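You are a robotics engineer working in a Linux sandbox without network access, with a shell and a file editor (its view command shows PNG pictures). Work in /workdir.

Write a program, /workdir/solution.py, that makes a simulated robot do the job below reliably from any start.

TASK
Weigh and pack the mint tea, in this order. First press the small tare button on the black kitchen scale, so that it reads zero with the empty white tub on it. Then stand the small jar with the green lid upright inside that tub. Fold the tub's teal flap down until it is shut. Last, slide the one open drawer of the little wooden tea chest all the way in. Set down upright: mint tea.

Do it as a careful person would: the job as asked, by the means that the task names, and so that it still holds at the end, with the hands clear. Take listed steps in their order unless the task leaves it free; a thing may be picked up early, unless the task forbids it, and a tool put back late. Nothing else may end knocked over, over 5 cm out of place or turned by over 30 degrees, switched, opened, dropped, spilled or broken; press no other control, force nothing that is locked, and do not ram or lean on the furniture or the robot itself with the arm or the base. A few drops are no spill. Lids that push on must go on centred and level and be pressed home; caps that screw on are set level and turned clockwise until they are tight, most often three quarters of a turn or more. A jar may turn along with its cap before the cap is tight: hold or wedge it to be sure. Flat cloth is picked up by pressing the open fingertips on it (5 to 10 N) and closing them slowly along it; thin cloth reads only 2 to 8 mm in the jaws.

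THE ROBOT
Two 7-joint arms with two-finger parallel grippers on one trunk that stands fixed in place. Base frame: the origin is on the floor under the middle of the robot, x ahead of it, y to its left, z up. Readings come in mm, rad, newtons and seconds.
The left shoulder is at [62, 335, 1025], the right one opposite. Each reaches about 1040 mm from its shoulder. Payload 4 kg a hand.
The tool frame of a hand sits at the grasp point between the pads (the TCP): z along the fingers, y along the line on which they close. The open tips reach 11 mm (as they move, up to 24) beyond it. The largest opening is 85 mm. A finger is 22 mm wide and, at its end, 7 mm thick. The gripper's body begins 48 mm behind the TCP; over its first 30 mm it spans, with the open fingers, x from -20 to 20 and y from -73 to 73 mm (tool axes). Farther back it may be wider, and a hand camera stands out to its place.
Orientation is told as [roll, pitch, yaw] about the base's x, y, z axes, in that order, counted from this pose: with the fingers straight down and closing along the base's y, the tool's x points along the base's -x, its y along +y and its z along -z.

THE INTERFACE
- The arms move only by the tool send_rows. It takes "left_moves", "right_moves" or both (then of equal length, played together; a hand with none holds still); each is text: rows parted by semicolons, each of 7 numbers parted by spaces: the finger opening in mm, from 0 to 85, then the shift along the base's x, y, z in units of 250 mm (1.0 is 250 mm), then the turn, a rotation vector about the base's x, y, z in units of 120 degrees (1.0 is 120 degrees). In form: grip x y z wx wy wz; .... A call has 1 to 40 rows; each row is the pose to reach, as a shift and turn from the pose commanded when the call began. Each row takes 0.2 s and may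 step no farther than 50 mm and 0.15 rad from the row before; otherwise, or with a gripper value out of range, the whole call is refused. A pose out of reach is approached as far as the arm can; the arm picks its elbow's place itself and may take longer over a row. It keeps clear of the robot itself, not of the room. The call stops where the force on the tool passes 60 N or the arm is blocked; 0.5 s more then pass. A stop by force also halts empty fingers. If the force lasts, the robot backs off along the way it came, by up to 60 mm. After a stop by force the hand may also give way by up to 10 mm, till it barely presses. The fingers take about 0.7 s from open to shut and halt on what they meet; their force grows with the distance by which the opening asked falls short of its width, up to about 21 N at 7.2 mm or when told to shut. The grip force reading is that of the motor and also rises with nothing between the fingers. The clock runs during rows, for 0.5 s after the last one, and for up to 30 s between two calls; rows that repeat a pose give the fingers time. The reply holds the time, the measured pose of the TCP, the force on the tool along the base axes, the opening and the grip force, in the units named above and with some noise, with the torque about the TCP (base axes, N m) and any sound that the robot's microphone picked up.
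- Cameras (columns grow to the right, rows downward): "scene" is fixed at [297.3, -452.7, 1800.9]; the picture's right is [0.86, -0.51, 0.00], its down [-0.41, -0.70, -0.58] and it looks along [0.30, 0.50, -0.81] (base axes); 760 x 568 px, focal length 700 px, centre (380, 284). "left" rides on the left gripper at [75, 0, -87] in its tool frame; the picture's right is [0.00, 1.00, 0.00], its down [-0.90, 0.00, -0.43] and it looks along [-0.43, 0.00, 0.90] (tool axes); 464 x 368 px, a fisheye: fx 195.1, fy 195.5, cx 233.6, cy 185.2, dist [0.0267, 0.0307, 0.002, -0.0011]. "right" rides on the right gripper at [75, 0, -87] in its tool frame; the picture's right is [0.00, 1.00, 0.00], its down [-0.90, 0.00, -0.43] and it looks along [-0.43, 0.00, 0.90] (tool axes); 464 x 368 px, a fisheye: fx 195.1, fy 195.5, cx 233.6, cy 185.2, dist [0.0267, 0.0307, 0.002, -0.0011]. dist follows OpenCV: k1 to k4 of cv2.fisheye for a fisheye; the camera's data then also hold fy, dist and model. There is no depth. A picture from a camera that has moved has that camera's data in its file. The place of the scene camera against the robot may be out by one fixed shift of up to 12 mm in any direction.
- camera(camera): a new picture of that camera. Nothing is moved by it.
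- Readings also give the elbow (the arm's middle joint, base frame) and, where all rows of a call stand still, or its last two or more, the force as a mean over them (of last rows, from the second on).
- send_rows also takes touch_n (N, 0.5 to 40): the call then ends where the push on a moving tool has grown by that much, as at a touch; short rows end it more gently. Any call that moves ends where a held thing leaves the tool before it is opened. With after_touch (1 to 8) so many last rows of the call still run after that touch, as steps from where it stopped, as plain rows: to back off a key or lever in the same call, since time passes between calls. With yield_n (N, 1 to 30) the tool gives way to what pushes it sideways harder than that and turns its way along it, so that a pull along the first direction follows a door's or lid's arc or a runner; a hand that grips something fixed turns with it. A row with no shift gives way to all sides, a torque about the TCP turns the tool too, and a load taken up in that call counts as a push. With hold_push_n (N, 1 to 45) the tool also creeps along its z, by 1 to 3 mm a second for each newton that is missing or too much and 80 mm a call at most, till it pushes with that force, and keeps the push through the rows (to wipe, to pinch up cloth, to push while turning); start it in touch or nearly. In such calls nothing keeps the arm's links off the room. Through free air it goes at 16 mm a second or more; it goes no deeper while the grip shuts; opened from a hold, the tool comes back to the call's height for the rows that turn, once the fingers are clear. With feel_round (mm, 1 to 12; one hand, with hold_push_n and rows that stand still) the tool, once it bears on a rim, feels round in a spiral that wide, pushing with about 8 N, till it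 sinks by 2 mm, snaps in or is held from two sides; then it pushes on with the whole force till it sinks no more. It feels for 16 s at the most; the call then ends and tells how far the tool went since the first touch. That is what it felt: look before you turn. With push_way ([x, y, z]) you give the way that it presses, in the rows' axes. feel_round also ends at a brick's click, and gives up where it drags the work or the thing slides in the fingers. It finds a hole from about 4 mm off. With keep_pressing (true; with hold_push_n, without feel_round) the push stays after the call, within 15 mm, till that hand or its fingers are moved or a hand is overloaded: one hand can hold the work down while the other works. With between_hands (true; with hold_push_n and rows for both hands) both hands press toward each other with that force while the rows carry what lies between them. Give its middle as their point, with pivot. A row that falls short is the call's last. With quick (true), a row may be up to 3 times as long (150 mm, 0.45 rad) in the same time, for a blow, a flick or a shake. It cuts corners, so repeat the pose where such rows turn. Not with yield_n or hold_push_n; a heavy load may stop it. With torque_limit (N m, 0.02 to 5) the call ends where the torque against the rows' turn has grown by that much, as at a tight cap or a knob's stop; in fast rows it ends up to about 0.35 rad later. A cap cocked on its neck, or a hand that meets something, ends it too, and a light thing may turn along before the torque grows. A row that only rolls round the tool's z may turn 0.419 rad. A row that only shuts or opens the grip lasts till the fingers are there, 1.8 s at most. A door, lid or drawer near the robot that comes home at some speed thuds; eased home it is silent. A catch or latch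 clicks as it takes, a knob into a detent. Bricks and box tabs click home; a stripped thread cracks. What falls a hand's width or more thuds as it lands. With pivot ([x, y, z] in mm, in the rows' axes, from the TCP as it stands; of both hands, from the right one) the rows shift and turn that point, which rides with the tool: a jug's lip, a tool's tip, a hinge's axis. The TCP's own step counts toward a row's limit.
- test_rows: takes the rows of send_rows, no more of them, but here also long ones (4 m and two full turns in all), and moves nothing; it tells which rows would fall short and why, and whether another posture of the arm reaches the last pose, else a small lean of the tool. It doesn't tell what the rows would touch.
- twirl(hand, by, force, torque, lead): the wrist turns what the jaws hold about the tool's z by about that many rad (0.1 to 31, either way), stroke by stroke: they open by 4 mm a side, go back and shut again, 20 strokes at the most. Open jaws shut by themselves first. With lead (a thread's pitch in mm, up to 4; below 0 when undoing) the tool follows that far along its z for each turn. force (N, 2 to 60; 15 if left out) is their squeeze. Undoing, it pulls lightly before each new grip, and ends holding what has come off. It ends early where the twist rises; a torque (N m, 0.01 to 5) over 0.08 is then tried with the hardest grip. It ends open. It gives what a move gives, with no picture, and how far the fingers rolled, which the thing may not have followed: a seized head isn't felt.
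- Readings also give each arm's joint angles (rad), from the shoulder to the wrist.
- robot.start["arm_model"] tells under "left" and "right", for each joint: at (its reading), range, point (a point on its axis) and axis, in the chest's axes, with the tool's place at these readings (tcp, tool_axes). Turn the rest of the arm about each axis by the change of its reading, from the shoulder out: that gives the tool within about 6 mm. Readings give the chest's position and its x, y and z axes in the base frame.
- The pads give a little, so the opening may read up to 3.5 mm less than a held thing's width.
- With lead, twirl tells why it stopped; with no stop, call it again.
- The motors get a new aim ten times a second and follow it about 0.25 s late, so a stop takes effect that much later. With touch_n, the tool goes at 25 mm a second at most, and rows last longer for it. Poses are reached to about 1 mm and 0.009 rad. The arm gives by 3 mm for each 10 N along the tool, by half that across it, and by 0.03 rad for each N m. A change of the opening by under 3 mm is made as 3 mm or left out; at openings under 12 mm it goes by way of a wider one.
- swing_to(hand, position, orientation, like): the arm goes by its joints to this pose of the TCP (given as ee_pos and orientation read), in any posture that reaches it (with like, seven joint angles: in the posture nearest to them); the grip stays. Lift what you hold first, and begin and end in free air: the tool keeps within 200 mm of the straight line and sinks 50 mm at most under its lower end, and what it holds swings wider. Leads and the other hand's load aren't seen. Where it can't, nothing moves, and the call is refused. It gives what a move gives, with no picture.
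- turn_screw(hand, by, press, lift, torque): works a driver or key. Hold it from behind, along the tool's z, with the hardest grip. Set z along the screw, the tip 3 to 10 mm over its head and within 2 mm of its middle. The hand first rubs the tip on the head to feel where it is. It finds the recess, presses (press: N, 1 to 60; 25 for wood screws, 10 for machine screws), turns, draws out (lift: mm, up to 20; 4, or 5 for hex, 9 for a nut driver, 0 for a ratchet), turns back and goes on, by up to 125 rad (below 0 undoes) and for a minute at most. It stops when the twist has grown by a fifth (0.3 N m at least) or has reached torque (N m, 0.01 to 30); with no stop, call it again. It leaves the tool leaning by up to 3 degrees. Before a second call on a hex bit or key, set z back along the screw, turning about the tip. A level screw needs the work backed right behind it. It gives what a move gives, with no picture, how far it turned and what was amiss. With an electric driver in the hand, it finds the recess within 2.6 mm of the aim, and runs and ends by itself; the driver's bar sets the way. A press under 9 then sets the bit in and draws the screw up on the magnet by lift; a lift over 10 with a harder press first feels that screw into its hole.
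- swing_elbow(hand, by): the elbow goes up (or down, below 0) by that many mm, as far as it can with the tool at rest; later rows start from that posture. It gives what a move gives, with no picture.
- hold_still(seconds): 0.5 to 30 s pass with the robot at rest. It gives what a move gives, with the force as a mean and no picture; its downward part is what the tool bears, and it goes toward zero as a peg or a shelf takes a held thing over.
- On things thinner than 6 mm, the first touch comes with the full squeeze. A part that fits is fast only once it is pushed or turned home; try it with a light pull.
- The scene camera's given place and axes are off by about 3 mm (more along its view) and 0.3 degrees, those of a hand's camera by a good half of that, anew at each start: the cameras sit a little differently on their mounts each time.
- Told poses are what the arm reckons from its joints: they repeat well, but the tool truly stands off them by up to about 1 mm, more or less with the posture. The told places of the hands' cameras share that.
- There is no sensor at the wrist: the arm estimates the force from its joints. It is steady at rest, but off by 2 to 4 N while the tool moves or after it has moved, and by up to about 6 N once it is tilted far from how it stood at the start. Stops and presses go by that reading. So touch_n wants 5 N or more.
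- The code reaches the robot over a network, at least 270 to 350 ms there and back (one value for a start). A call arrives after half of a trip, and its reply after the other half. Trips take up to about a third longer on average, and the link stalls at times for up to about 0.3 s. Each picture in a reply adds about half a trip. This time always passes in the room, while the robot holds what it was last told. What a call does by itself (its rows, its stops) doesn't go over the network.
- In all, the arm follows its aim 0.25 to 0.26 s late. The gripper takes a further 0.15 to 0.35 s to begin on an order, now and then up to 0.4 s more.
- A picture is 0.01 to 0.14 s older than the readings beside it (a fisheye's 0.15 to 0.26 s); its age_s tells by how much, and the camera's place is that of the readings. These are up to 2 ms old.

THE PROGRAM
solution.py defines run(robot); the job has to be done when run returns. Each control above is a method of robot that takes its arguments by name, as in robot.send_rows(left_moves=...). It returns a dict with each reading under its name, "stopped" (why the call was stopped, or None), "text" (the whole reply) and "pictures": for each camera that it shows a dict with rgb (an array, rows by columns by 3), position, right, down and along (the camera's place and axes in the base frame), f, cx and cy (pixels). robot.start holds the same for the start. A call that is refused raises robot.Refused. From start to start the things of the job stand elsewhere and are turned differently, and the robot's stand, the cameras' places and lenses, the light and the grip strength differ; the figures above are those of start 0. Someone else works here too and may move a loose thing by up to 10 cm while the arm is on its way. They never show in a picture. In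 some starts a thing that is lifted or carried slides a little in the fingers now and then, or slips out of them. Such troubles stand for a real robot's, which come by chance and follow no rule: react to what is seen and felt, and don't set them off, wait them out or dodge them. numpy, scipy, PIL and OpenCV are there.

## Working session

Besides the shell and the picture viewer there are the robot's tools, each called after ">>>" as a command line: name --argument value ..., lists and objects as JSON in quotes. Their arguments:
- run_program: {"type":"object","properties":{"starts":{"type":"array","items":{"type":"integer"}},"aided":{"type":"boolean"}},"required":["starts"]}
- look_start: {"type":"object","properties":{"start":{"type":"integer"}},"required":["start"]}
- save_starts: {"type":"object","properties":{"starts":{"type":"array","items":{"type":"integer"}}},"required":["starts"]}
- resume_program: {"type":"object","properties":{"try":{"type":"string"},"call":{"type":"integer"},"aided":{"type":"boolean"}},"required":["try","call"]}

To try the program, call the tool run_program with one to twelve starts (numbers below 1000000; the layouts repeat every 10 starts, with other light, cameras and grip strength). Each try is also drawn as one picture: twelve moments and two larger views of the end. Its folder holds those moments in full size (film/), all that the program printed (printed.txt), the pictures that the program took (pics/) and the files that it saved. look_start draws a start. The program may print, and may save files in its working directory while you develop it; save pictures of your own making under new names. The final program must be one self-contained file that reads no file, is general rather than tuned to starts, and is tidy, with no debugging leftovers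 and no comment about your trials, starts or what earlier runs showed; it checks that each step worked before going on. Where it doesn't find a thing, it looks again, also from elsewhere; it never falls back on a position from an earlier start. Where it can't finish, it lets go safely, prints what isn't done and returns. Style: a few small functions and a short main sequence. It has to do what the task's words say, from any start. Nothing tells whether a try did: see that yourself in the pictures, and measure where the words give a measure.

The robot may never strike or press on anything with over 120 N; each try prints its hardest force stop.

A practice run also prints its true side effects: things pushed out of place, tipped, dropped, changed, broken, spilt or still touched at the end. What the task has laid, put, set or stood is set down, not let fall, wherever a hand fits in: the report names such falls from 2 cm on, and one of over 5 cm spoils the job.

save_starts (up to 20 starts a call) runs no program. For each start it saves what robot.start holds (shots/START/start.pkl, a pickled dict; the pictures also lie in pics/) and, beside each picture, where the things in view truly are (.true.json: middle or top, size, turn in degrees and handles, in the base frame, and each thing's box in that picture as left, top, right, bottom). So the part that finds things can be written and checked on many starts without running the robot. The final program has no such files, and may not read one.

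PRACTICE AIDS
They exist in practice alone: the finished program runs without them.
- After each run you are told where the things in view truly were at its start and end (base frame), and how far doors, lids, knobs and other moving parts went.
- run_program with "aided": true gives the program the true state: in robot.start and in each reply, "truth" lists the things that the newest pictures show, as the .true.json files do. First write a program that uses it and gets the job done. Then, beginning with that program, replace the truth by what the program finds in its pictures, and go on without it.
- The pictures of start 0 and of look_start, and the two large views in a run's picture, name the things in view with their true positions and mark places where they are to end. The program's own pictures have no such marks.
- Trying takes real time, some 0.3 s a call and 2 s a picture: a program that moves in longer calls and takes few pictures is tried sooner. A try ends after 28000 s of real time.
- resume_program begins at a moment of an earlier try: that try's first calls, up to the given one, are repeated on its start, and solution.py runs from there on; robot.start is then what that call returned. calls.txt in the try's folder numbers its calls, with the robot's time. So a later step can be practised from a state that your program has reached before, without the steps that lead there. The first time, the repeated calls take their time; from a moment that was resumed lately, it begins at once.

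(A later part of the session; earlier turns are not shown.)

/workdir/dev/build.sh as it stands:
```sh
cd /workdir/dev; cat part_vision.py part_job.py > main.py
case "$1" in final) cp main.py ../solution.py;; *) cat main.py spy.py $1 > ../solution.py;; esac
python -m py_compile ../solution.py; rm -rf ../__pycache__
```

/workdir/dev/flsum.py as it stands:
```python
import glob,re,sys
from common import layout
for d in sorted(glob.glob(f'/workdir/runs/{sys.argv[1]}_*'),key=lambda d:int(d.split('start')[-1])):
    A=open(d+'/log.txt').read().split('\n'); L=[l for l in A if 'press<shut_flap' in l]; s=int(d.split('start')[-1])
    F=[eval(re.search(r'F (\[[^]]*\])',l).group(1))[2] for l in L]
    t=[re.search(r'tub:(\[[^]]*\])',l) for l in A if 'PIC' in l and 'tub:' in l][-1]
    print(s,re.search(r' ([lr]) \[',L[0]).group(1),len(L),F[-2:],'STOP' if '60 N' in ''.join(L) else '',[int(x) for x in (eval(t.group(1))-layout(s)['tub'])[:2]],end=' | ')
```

>>> run_program --starts '[21,29,34,102]' --aided true

```text
start 21: the program ran to its end; ended at 76 s after 31 calls; force stops 0; side effects: none; picture: runs/022_start21/film.png
truly, at the start (base frame, mm): kitchen scale tare button middle [594.0, -127.0, 959.0], slid to -0.0 (shut 0.0, open 2.0); mint tea jar middle [766.0, 144.0, 966.0], turned 147.0 degrees; dummy keeper tub top [698.0, -72.0, 961.0], turned 0.0 degrees; dummy keeper lid middle [698.0, -14.0, 1071.0], turned to 105.0 degrees (shut 0.0, open 105.0); mint tea drawer middle [846.0, 50.0, 972.0], slid to 115.0 (shut 0.0, open 115.0)
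truly, at the end (base frame, mm): kitchen scale tare button middle [594.0, -127.0, 959.0], slid to -0.0 (shut 0.0, open 2.0); mint tea jar middle [766.0, 144.0, 966.0], turned 147.0 degrees; dummy keeper tub top [734.0, -74.0, 961.0], turned 0.0 degrees; dummy keeper lid middle [734.0, -80.0, 1021.0], turned to -0.0 degrees (shut 0.0, open 105.0); mint tea drawer middle [846.0, 50.0, 972.0], slid to 115.0 (shut 0.0, open 115.0); dummy keeper tub middle [734.0, -74.0, 988.0], turned 0.0 degrees; kitchen scale middle [680.0, -72.0, 949.0], turned -90.0 degrees; used tea mug middle [900.0, -209.0, 986.0], turned -90.0 degrees; berry tea jar middle [950.0, -52.0, 1062.0], turned -85.0 degrees; berry tea drawer middle [961.0, -52.0, 1055.0], slid to 0.0 (shut 0.0, open 115.0); camomile tea jar middle [950.0, -52.0, 979.0], turned -88.0 degrees; fennel tea jar middle [950.0, 50.0, 1062.0], turned -105.0 degrees; camomile tea drawer middle [961.0, -52.0, 972.0], slid to 0.0 (shut 0.0, open 115.0); fennel tea drawer middle [961.0, 50.0, 1055.0], slid to 0.0 (shut 0.0, open 115.0); pine tea chest middle [990.0, 50.0, 1027.0], turned -90.0 degrees; rooibos tea jar middle [950.0, 152.0, 1062.0], turned -98.0 degrees
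truly, parts that move: kitchen scale tare button slides from 0 (shut) to 2 (open) mm: -0 at the start, -0 to -0 on the way, -0 at the end; dummy keeper lid turns from 0 (shut) to 105 (open) degrees: 105 at the start, -0 to 105 on the way, -0 at the end; mint tea drawer slides from 0 (shut) to 115 (open) mm: 115 at the start, 115 to 115 on the way, 115 at the end; baby jar carousel turns from 0 (shut) to 360 (open) degrees: -0 at the start, -0 to -0 on the way, -0 at the end; berry tea drawer slides from 0 (shut) to 115 (open) mm: 0 at the start, 0 to 0 on the way, 0 at the end; fennel tea drawer slides from 0 (shut) to 115 (open) mm: 0 at the start, 0 to 0 on the way, 0 at the end; camomile tea drawer slides from 0 (shut) to 115 (open) mm: 0 at the start, 0 to 0 on the way, 0 at the end; alarm battery flap turns from 0 (shut) to 150 (open) degrees: 0 at the start, 0 to 0 on the way, 0 at the end

start 29: the program ran to its end; ended at 64 s after 28 calls; force stops 0; side effects: none; picture: runs/022_start29/film.png
truly, at the start (base frame, mm): kitchen scale tare button middle [644.0, -162.0, 959.0], slid to -0.0 (shut 0.0, open 2.0); mint tea jar middle [561.0, 119.0, 966.0], turned 89.0 degrees; dummy keeper tub top [748.0, -107.0, 961.0], turned 0.0 degrees; dummy keeper lid middle [748.0, -49.0, 1071.0], turned to 105.0 degrees (shut 0.0, open 105.0); mint tea drawer middle [896.0, 50.0, 972.0], slid to 115.0 (shut 0.0, open 115.0)
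truly, at the end (base frame, mm): kitchen scale tare button middle [644.0, -162.0, 959.0], slid to -0.0 (shut 0.0, open 2.0); mint tea jar middle [561.0, 119.0, 966.0], turned 89.0 degrees; dummy keeper tub top [748.0, -108.0, 961.0], turned 0.0 degrees; dummy keeper lid middle [748.0, -114.0, 1021.0], turned to -0.0 degrees (shut 0.0, open 105.0); mint tea drawer middle [896.0, 50.0, 972.0], slid to 115.0 (shut 0.0, open 115.0); dummy keeper tub middle [748.0, -108.0, 988.0], turned 0.0 degrees; kitchen scale middle [730.0, -107.0, 949.0], turned -90.0 degrees; used tea mug middle [950.0, -244.0, 986.0], turned -90.0 degrees; berry tea jar middle [1000.0, -52.0, 1062.0], turned -85.0 degrees; berry tea drawer middle [1011.0, -52.0, 1055.0], slid to 0.0 (shut 0.0, open 115.0); camomile tea jar middle [1000.0, -52.0, 979.0], turned -88.0 degrees; camomile tea drawer middle [1011.0, -52.0, 972.0], slid to 0.0 (shut 0.0, open 115.0); fennel tea jar middle [1000.0, 50.0, 1062.0], turned -105.0 degrees; used beaker middle [950.0, -377.0, 985.0], turned -90.0 degrees; berry tea jar middle [1062.0, -52.0, 1062.0], turned -99.0 degrees; fennel tea drawer middle [1011.0, 50.0, 1055.0], slid to 0.0 (shut 0.0, open 115.0)
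truly, parts that move: kitchen scale tare button slides from 0 (shut) to 2 (open) mm: -0 at the start, -0 to -0 on the way, -0 at the end; dummy keeper lid turns from 0 (shut) to 105 (open) degrees: 105 at the start, -0 to 105 on the way, -0 at the end; mint tea drawer slides from 0 (shut) to 115 (open) mm: 115 at the start, 115 to 115 on the way, 115 at the end; baby jar carousel turns from 0 (shut) to 360 (open) degrees: -0 at the start, -0 to -0 on the way, -0 at the end; berry tea drawer slides from 0 (shut) to 115 (open) mm: 0 at the start, 0 to 0 on the way, 0 at the end; fennel tea drawer slides from 0 (shut) to 115 (open) mm: 0 at the start, 0 to 0 on the way, 0 at the end; camomile tea drawer slides from 0 (shut) to 115 (open) mm: 0 at the start, 0 to 0 on the way, 0 at the end; alarm battery flap turns from 0 (shut) to 150 (open) degrees: 0 at the start, 0 to 0 on the way, 0 at the end

start 34: the program ran to its end; ended at 65 s after 28 calls; force stops 0; side effects: none; picture: runs/022_start34/film.png
truly, at the start (base frame, mm): kitchen scale tare button middle [594.0, -225.0, 959.0], slid to -0.0 (shut 0.0, open 2.0); mint tea jar middle [767.0, 48.0, 966.0], turned 138.0 degrees; dummy keeper tub top [698.0, -170.0, 961.0], turned 0.0 degrees; dummy keeper lid middle [698.0, -112.0, 1071.0], turned to 105.0 degrees (shut 0.0, open 105.0); mint tea drawer middle [846.0, 100.0, 972.0], slid to 115.0 (shut 0.0, open 115.0)
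truly, at the end (base frame, mm): kitchen scale tare button middle [594.0, -225.0, 959.0], slid to -0.0 (shut 0.0, open 2.0); mint tea jar middle [767.0, 48.0, 966.0], turned 138.0 degrees; dummy keeper tub top [700.0, -172.0, 961.0], turned 1.0 degrees; dummy keeper lid middle [700.0, -178.0, 1021.0], turned to -0.0 degrees (shut 0.0, open 105.0); mint tea drawer middle [846.0, 100.0, 972.0], slid to 115.0 (shut 0.0, open 115.0); dummy keeper tub middle [700.0, -172.0, 988.0], turned 1.0 degrees; kitchen scale middle [680.0, -170.0, 949.0], turned -90.0 degrees; used tea mug middle [900.0, -307.0, 986.0], turned -90.0 degrees; berry tea jar middle [950.0, -2.0, 1062.0], turned -85.0 degrees; used beaker middle [900.0, -440.0, 985.0], turned -90.0 degrees; berry tea drawer middle [961.0, -2.0, 1055.0], slid to 0.0 (shut 0.0, open 115.0); camomile tea jar middle [950.0, -2.0, 979.0], turned -88.0 degrees; camomile tea drawer middle [961.0, -2.0, 972.0], slid to 0.0 (shut 0.0, open 115.0); alarm battery flap middle [1044.0, -160.0, 1220.0], turned to 0.0 degrees (shut 0.0, open 150.0); fennel tea jar middle [950.0, 100.0, 1062.0], turned -105.0 degrees; fennel tea drawer middle [961.0, 100.0, 1055.0], slid to 0.0 (shut 0.0, open 115.0)
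truly, parts that move: kitchen scale tare button slides from 0 (shut) to 2 (open) mm: -0 at the start, -0 to -0 on the way, -0 at the end; dummy keeper lid turns from 0 (shut) to 105 (open) degrees: 105 at the start, -0 to 105 on the way, -0 at the end; mint tea drawer slides from 0 (shut) to 115 (open) mm: 115 at the start, 115 to 115 on the way, 115 at the end; baby jar carousel turns from 0 (shut) to 360 (open) degrees: -0 at the start, -0 to -0 on the way, -0 at the end; alarm battery flap turns from 0 (shut) to 150 (open) degrees: 0 at the start, 0 to 0 on the way, 0 at the end; berry tea drawer slides from 0 (shut) to 115 (open) mm: 0 at the start, 0 to 0 on the way, 0 at the end; fennel tea drawer slides from 0 (shut) to 115 (open) mm: 0 at the start, 0 to 0 on the way, 0 at the end; camomile tea drawer slides from 0 (shut) to 115 (open) mm: 0 at the start, 0 to 0 on the way, 0 at the end

start 102: the program ran to its end; ended at 72 s after 30 calls; force stops 1, the hardest at 60 N; side effects: none; picture: runs/022_start102/film.png
truly, at the start (base frame, mm): kitchen scale tare button middle [644.0, -9.0, 959.0], slid to -0.0 (shut 0.0, open 2.0); mint tea jar middle [571.0, 374.0, 966.0], turned 58.0 degrees; dummy keeper lid middle [748.0, 104.0, 1071.0], turned to 105.0 degrees (shut 0.0, open 105.0); mint tea drawer middle [896.0, 150.0, 972.0], slid to 115.0 (shut 0.0, open 115.0)
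truly, at the end (base frame, mm): kitchen scale tare button middle [644.0, -9.0, 959.0], slid to -0.0 (shut 0.0, open 2.0); mint tea jar middle [571.0, 374.0, 966.0], turned 58.0 degrees; dummy keeper tub top [748.0, 49.0, 961.0], turned 1.0 degrees; dummy keeper lid middle [748.0, 43.0, 1021.0], turned to -0.0 degrees (shut 0.0, open 105.0); mint tea drawer middle [896.0, 150.0, 972.0], slid to 115.0 (shut 0.0, open 115.0); dummy keeper tub middle [748.0, 49.0, 988.0], turned 1.0 degrees; kitchen scale middle [730.0, 46.0, 949.0], turned -90.0 degrees; used tea mug middle [950.0, -91.0, 986.0], turned -90.0 degrees; berry tea jar middle [1000.0, 48.0, 1062.0], turned -85.0 degrees; berry tea drawer middle [1011.0, 48.0, 1055.0], slid to 0.0 (shut 0.0, open 115.0); camomile tea jar middle [1000.0, 48.0, 979.0], turned -88.0 degrees; fennel tea jar middle [1000.0, 150.0, 1062.0], turned -105.0 degrees; camomile tea drawer middle [1011.0, 48.0, 972.0], slid to 0.0 (shut 0.0, open 115.0); fennel tea drawer middle [1011.0, 150.0, 1055.0], slid to 0.0 (shut 0.0, open 115.0); used beaker middle [950.0, -224.0, 985.0], turned -90.0 degrees; pine tea chest middle [1040.0, 150.0, 1027.0], turned -90.0 degrees
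truly, parts that move: kitchen scale tare button slides from 0 (shut) to 2 (open) mm: -0 at the start, -0 to -0 on the way, -0 at the end; dummy keeper lid turns from 0 (shut) to 105 (open) degrees: 105 at the start, -0 to 105 on the way, -0 at the end; mint tea drawer slides from 0 (shut) to 115 (open) mm: 115 at the start, 115 to 115 on the way, 115 at the end; baby jar carousel turns from 0 (shut) to 360 (open) degrees: -0 at the start, -0 to -0 on the way, -0 at the end; berry tea drawer slides from 0 (shut) to 115 (open) mm: 0 at the start, 0 to 0 on the way, 0 at the end; fennel tea drawer slides from 0 (shut) to 115 (open) mm: 0 at the start, 0 to 0 on the way, 0 at the end; camomile tea drawer slides from 0 (shut) to 115 (open) mm: 0 at the start, 0 to 0 on the way, 0 at the end; rooibos tea drawer slides from 0 (shut) to 115 (open) mm: 0 at the start, 0 to 0 on the way, 0 at the end
```

```bash
cd /workdir/dev && python flsum.py 022
```

```text
21 l 12 [20.8, 19.5]  [36, -2] | 29 r 10 [14.5, 15.0]  [0, -1] | 34 r 10 [17.2, 15.6]  [2, -2] | 102 l 11 [17.5, 4.2] STOP [0, 3] | 
```

```bash
cd /workdir/dev && ls ../runs/019_start102/film; grep -B2 -A1 click ../runs/022_start21/log.txt | cut -c1-150; grep -B2 -A1 click ../runs/022_start102/log.txt | cut -c1-150; cat > x_step.py <<'E'

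def _run(robot):
    robot.send_rows(left_moves='0 0 0 -0.004 0 0 0; 0 0 0 -0.008 0 0 0')
E
bash build.sh x_step.py
```

```text
00_127s.png
01_127s.png
02_127s.png
03_129s.png
04_129s.png
05_129s.png
06_129s.png
07_129s.png
08_129s.png
09_130s.png
10_130s.png
11_130s.png
27 70.7 press<shut_flap<_run l [684.9,-96.0,1051.6] h0 t27 F [-0.9,1.7,18.6] g 0.0   q [0.7,0.9,-0.2,0.5,0.5,1.4,-0.8]
28 72.0 press<shut_flap<_run l [684.6,-96.0,1051.4] h0 t27 F [0.3,1.2,20.8] g 0.0   q [0.7,0.9,-0.2,0.5,0.5,1.4,-0.8]
29 73.2 press<shut_flap<_run l [685.2,-95.8,1049.4] h1 t27 F [-0.9,1.4,19.5] g 0.0 ['heard: click']  q [0.7,0.9,-0.2,0.5,0.5,1.4,-0.8]
30 74.9 shut_flap<_run l [664.3,-78.3,1089.6] h0 t26 F [1.2,1.4,0.6] g 0.0   q [0.7,0.9,-0.2,0.5,0.5,1.5,-0.8]
26 67.1 press<shut_flap<_run l [746.6,7.9,1052.4] h-0 t27 F [-1.4,0.0,15.8] g 0.0   q [0.5,0.9,-0.0,0.6,0.3,1.3,-0.6]
27 68.3 press<shut_flap<_run l [746.6,8.0,1052.2] h0 t27 F [-2.4,0.1,17.5] g 0.0   q [0.5,0.9,-0.0,0.6,0.3,1.3,-0.6]
28 69.6 press<shut_flap<_run l [747.1,8.7,1050.1] h0 t27 F [-0.9,-0.3,4.2] g 0.0 ['heard: click','stopped in row 2 (left hand): f passed its limit at 
29 71.2 shut_flap<_run l [733.9,15.4,1109.3] h0 t27 F [0.6,0.9,0.8] g 0.0   q [0.5,0.9,-0.0,0.4,0.3,1.4,-0.5]
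```

```bash
cd /workdir; ls; ls dev runs | head -150; cat dev/build.sh
```

```text
dev
pics
runs
shots
solution.py
start0
view
dev:
a.py
b.py
build.sh
common.py
ev.sh
flsum.py
lg.sh
lib1.py
main.py
main1.py
mont.py
old_job_v1.py
old_vision_v1.py
part_job.py
part_vision.py
spy.py
tr.py
vis.py
x_fl.py
x_flap.py
x_peek.py
x_slip.py
x_step.py

runs:
002_start0
003_start0
003_start3
004_start1
004_start2
004_start4
004_start5
004_start6
004_start7
004_start8
004_start9
005_start0
006_start10
006_start11
006_start12
007_start10
008_start10
009_start11
009_start12
009_start13
010_start13
011_start13
011_start14
011_start15
011_start16
011_start17
011_start18
011_start19
013_start15
013_start16
013_start17
014_start20
014_start21
014_start22
014_start23
014_start24
014_start25
014_start26
014_start27
014_start28
014_start29
015_start20
015_start26
015_start30
015_start31
015_start32
015_start33
015_start34
015_start35
015_start36
015_start37
016_start0
016_start1
016_start15
016_start17
016_start2
016_start26
016_start3
016_start4
016_start8
016_start9
017_start100
017_start101
017_start102
017_start103
017_start104
017_start105
017_start106
017_start107
017_start108
017_start109
017_start112
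017_start118
018_start102
019_start102
020_start100
020_start102
020_start103
020_start21
020_start29
020_start3
020_start33
020_start34
021_start102
021_start21
021_start29
021_start34
022_start102
022_start21
022_start29
022_start34
cd /workdir/dev; cat part_vision.py part_job.py > main.py
case "$1" in final) cp main.py ../solution.py;; *) cat main.py spy.py $1 > ../solution.py;; esac
python -m py_compile ../solution.py; rm -rf ../__pycache__
```

```bash
cd /workdir; cat dev/part_vision.py
```

```text
"""Weigh and pack the mint tea: tare the scale, stand the jar in the tub, shut the flap, shut the drawer.

Lengths are in mm and angles in degrees, in the base frame. The hands work leaning, with their
cameras on top, which extends their reach and puts each camera straight above its fingertips.
"""
from collections import namedtuple
from functools import lru_cache
from itertools import combinations, product

import cv2
import numpy as np
from scipy.optimize import least_squares
from scipy.spatial.transform import Rotation

UP = np.array([0.0, 0.0, 1.0])
HUES = {"red": 356, "orange": 26, "yellow": 48, "green": 100, "teal": 178, "purple": 260}

# The build of the things. The tub's frame lies in the middle of its underside, with y toward
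# the hinge; the chest's lies on the worktop under the middle knobs, with x into the chest.
SCALE_HEIGHT, BUTTON_HEIGHT, BUTTON_TRAVEL, BUTTON_FROM_DISPLAY = 18, 3, 2, 55
TUB_FLOOR, HINGE, FLAP_OPEN = 3, np.array([0.0, 45.0, 63.0]), 105
JAR_HEIGHT, JAR_WIDTH, LID_RADIUS, LID_HEIGHT = 52, 48, 21, 9
KNOBS = {"orange": (102, 114), "teal": (0, 114), "purple": (-102, 114),
         "red": (102, 31), "green": (0, 31), "yellow": (-102, 31)}
KNOB_FACE, DRAWER_SHUT = 8, 2.5
USUAL_WORKTOP = 900  # only starts the fit that measures the height

# The robot: the wrist's distance from the TCP and, at most, from the shoulder; openings; and
# the middle and the two edges of the shut fingertips in the tool's frame.
WRIST, REACH = 310, 718
WIDE, READY, LOOSE = 85, 68, 55
FINGERTIP, LOWER_EDGE, UPPER_EDGE = (0, 0, 24), (-11, 0, 24), (9, 0, 24)
HEADROOM = 250  # the hands travel this far above the scale
TUB_VIEWS = [-70, -40, 0], [-120, -70, 0], [-90, 40, 0]  # from over where the tub is looked at


class Failed(Exception):
    """A step of the job cannot be done."""


class Frame(namedtuple("Frame", "origin yaw")):
    """The place of a thing that stands level."""

    def world(self, points):
        return self.origin + turn("z", self.yaw).apply(points)

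    def local(self, points):
        return turn("z", -self.yaw).apply(points - self.origin)


def turn(axes, degrees):
    return Rotation.from_euler(axes, degrees, degrees=True)


def unit(v):
    return v / np.linalg.norm(v, axis=-1, keepdims=True)


def bearing(v):
    return np.degrees(np.arctan2(v[1], v[0]))


def wrap(degrees):
    return (degrees + 180) % 360 - 180


def apart(a, b):
    """The level distance between two points."""
    return np.linalg.norm((a - b)[:2])


# ---------------------------------------------------------------- pictures


class Picture:
    """A white-balanced picture with its camera's geometry."""

    def __init__(self, data):
        self.eye = np.array(data["position"], float)
        self.axes = np.array([data["right"], data["down"], data["along"]], float)
        self.focal = np.array([data["f"], data.get("fy", data["f"])])
        self.centre = np.array([data["cx"], data["cy"]]) - 0.5
        self.dist = data.get("dist")
        sample = data["rgb"].reshape(-1, 3)[::7].astype(float)
        bright = sample.max(1)
        grey = sample[(bright >= np.percentile(bright, 55)) & (np.ptp(sample, axis=1) < 0.3 * bright)]
        self.rgb = (data["rgb"] * 0.7 / np.median(grey, 0)).astype(np.float32)
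        self.hsv = cv2.cvtColor(cv2.GaussianBlur(self.rgb, (0, 0), 0.7), cv2.COLOR_RGB2HSV)

    def lens(self, angle):
        if self.dist is None:
            return np.tan(np.minimum(angle, 1.5))
        return angle * np.polyval([*self.dist[::-1], 1], angle**2)

    def pixels(self, points):
        q = (points - self.eye) @ self.axes.T
        r = np.linalg.norm(q[..., :2], axis=-1, keepdims=True) + 1e-9
        return self.centre + self.focal * q[..., :2] / r * self.lens(np.arctan2(r, q[..., 2:]))

    def rays(self, pixels):
        q = (pixels - self.centre) / self.focal
        r = np.linalg.norm(q, axis=-1, keepdims=True) + 1e-9
        table = np.linspace(0, 1.5, 1500)
        angle = np.interp(r, self.lens(table), table)
        return np.concatenate([q / r * np.sin(angle), np.cos(angle)], -1) @ self.axes

    def at_height(self, rays, z):
        return self.eye + rays * (z - self.eye[2]) / np.minimum(rays[..., 2:], -1e-3)

    def from_above(self, frame, half_x, half_y, step=1.0):
        """The picture redrawn on a frame's level plane, and the point that each pixel shows."""
        x, y = np.meshgrid(np.arange(-half_x, half_x + step, step), np.arange(-half_y, half_y + step, step))
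        points = frame.world(np.c_[x.ravel(), y.ravel(), 0 * x.ravel()]).reshape(*x.shape, 3)
        return cv2.remap(self.rgb, self.pixels(points).astype(np.float32), None, cv2.INTER_LINEAR), points

    def blobs(self, colour, z, smallest, largest):
        """The patches of a colour that would be of this size at height z, largest first."""
        mask = coloured(self.hsv, colour).astype(np.uint8)
        contours, _ = cv2.findContours(mask, cv2.RETR_EXTERNAL, cv2.CHAIN_APPROX_NONE)
        found = []
        for contour in sorted(contours, key=cv2.contourArea, reverse=True):
            rays = self.rays(contour[:, 0])
            middle = self.at_height(unit(rays.mean(0)), z)
            spread = np.linalg.norm(rays - rays.mean(0), axis=1).max() + 0.5 / self.focal[0]
            if len(rays) >= 5 and smallest < 2 * spread * np.linalg.norm(middle - self.eye) < largest:
                found.append(Blob(self, rays, middle))
        return found


class Blob(namedtuple("Blob", "picture outline middle")):
    """A patch of colour: the rays to its outline, and where its middle lies."""

    def misfit(self, solid):
        """How many pixels each point of the outline lies outside that of a convex solid."""
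        ahead = unit(self.outline.mean(0))
        across = unit(np.cross(ahead, self.picture.axes[1]))
        plane = np.array([across, np.cross(ahead, across)]).T
        outline, corners = (d @ plane / np.maximum(d @ ahead, 1e-3)[:, None]
                            for d in (self.outline, solid - self.picture.eye))
        hull = corners[cv2.convexHull(corners.astype(np.float32), returnPoints=False)[:, 0]]
        outward = unit(np.roll(hull, -1, 0) - hull) @ [[0, -1], [1, 0]]
        return (outline @ outward.T - (hull * outward).sum(1)).max(1) * self.picture.focal[0] + 0.5


def photo(robot, camera):
    return Picture(robot.camera(camera=camera)["pictures"][camera])


def coloured(hsv, colour):
    width = 25 if colour in ("green", "teal", "purple") else 10
    return (abs(wrap(hsv[..., 0] - HUES[colour])) < width) & (hsv[..., 1] > 0.33) & (hsv[..., 2] > 0.15)


def fit(blobs, solid, guesses, free):
    """Vary the free numbers of each guess till solid(numbers) matches the blobs.

    Gives the best numbers, and the share of the outlines that they explain.
    """
    def refined(guess):
        numbers = np.array(guess, float)

        def misfit(values):
            numbers[free] = values
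            return np.concatenate([blob.misfit(solid(numbers)) for blob in blobs])

        result = least_squares(misfit, numbers[free], loss="cauchy", f_scale=1.5, max_nfev=60)
        numbers[free] = result.x
        return result.cost, numbers, np.mean(abs(result.fun) < 2)

    return min(map(refined, guesses), key=lambda result: result[0])[1:]


# ---------------------------------------------------------------- finding the things


def flap_points(tub, angle, points):
    """Points of the flap (along the hinge, out from it, off its outer side) at an opening angle."""
    return tub.world(HINGE + turn("x", -angle).apply(np.array(points) * [1, -1, 1]))


def find_tub(pictures, z, yaws, angles):
    """The tub's frame and its flap's angle, from the flap's outline; None if it is not seen.

    The fit starts from each of the yaws and angles. One picture measures the flap's angle;
    two or more take it as given and measure z, the height that the tub stands at.
    """
    slab = list(product((-56, 56), (0, 99.5), (-1.5, 1.5)))
    blobs = [blob for picture in pictures for blob in picture.blobs("teal", z + 95, 70, 260)[:1]]
    if len(blobs) < min(len(pictures), 2):
        return None
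    guesses = []
    for yaw, angle in product(yaws, angles):
        middle = flap_points(Frame(z * UP, yaw), angle, [0, 50, 0])
        seen = blobs[0].picture.at_height(blobs[0].outline.mean(0), middle[2])
        guesses.append([*(seen - middle)[:2], z, yaw, angle])
    free = [True, True, len(pictures) > 1, True, len(pictures) == 1]
    x, explained = fit(blobs, lambda x: flap_points(Frame(x[:3], x[3]), np.clip(x[4], -6, 112), slab), guesses, free)
    return (Frame(x[:3], wrap(x[3])), x[4]) if explained > 0.6 else None


def find_display(picture, tub):
    """The frame of the scale's display, with x along its text and y toward the tub."""
    view, _ = picture.from_above(tub, 200, 200)
    light = cv2.GaussianBlur(view[..., 1], (0, 0), 1)
    for level in (0.35, 0.28, 0.45):
        for contour in cv2.findContours((light > level).astype(np.uint8), cv2.RETR_LIST, cv2.CHAIN_APPROX_NONE)[0]:
            box = cv2.boxPoints(cv2.minAreaRect(contour))
            short, long = sorted(np.diff(box[:3], axis=0), key=np.linalg.norm)
            if abs(np.linalg.norm(long) - 60) < 7 and abs(np.linalg.norm(short) - 24) < 6:
                middle = tub.world([*box.mean(0) - 200, 0])
                yaw = tub.yaw + bearing(long)
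                return Frame(middle, yaw if Frame(middle, yaw).local(tub.origin)[1] > 0 else yaw + 180)
    return None


def find_button(picture, display):
    """The top of the tare button: the white T to the right of the display."""
    view, points = picture.from_above(Frame(display.world([BUTTON_FROM_DISPLAY, 0, BUTTON_HEIGHT]), display.yaw), 13, 13)
    light = view.mean(-1)
    letter = light > (light.max() + np.median(light)) / 2
    if light.max() < np.median(light) + 0.1 or letter.mean() > 0.25:
        return None
    return (points[letter].min(0) + points[letter].max(0)) / 2


def reads_zero(picture, display):
    """Whether the display shows just one digit before its unit, and that digit is a ring."""
    light = picture.from_above(display, 28, 9, 0.5)[0].mean(-1)
    paper = np.percentile(light, 80)
    ink = np.clip((paper - light) / (paper - light.min()), 0, 1)
    inked = np.flatnonzero(ink.max(0) > 0.5)
    if not 22 < (inked[-1] - inked[0]) / 2 < 36:
        return False
    digit = ink[:, inked[0]:inked[0] + 21]
    rows = np.flatnonzero(digit.max(1) > 0.5)
    waist = digit[int(rows.mean()) - 3:int(rows.mean()) + 4].max(0)
    return waist[7:14].min() < 0.6 * min(waist[:7].max(), waist[14:].max())


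def find_lid(picture, near, within):
    """The middle of the top of the upright jar's lid, seen from above; near tells its rough place."""
    ring = turn("z", np.arange(0, 360, 10)).apply([LID_RADIUS, 0, 0])
    solid = np.vstack([ring, ring - LID_HEIGHT * UP])
    for blob in picture.blobs("green", near[2], 30, 65):
        if apart(blob.middle, near) < within:
            top, explained = fit([blob], lambda x: solid + x, [blob.middle], [True] * 3)
            if explained > 0.8 and abs(top[2] - near[2]) < 30:
                return top
    return None


def find_chest(pictures, worktop):
    """The chest's frame from the knobs of its shut drawers, and how far out each other knob stands."""
    seen = {colour: [blob.middle for picture in pictures for blob in picture.blobs(colour, worktop + z, 9, 32)]
            for colour, (y, z) in KNOBS.items()}

    def matches(chest, reach):
        """Each knob that is seen on its drawer's line, at most this far out."""
        found = {}
        for colour, (y, z) in KNOBS.items():
            for point in seen[colour]:
                x, side = chest.local(point)[:2] - [0, y]
                if -reach < x < 9 and abs(side) < 9:
                    found.setdefault(colour, point)
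        return found

    def through(knobs):
        ys = np.array([KNOBS[colour][0] for colour in knobs])
        left, origin = np.polyfit(ys, np.array(list(knobs.values())), 1)
        return Frame(np.array([*origin[:2], worktop]), bearing(left) - 90)

    pairs = [{a: p, b: q} for a, b in combinations(KNOBS, 2) if KNOBS[a][0] != KNOBS[b][0]
             for p, q in product(seen[a], seen[b]) if abs(apart(p, q) - abs(KNOBS[a][0] - KNOBS[b][0])) < 10]
    shut = max((matches(through(pair), 9) for pair in pairs), key=len, default={})
    if len(shut) < 3:
        return None
    chest = through(shut)
    return chest, {colour: -chest.local(point)[0] for colour, point in matches(chest, 150).items()}
```

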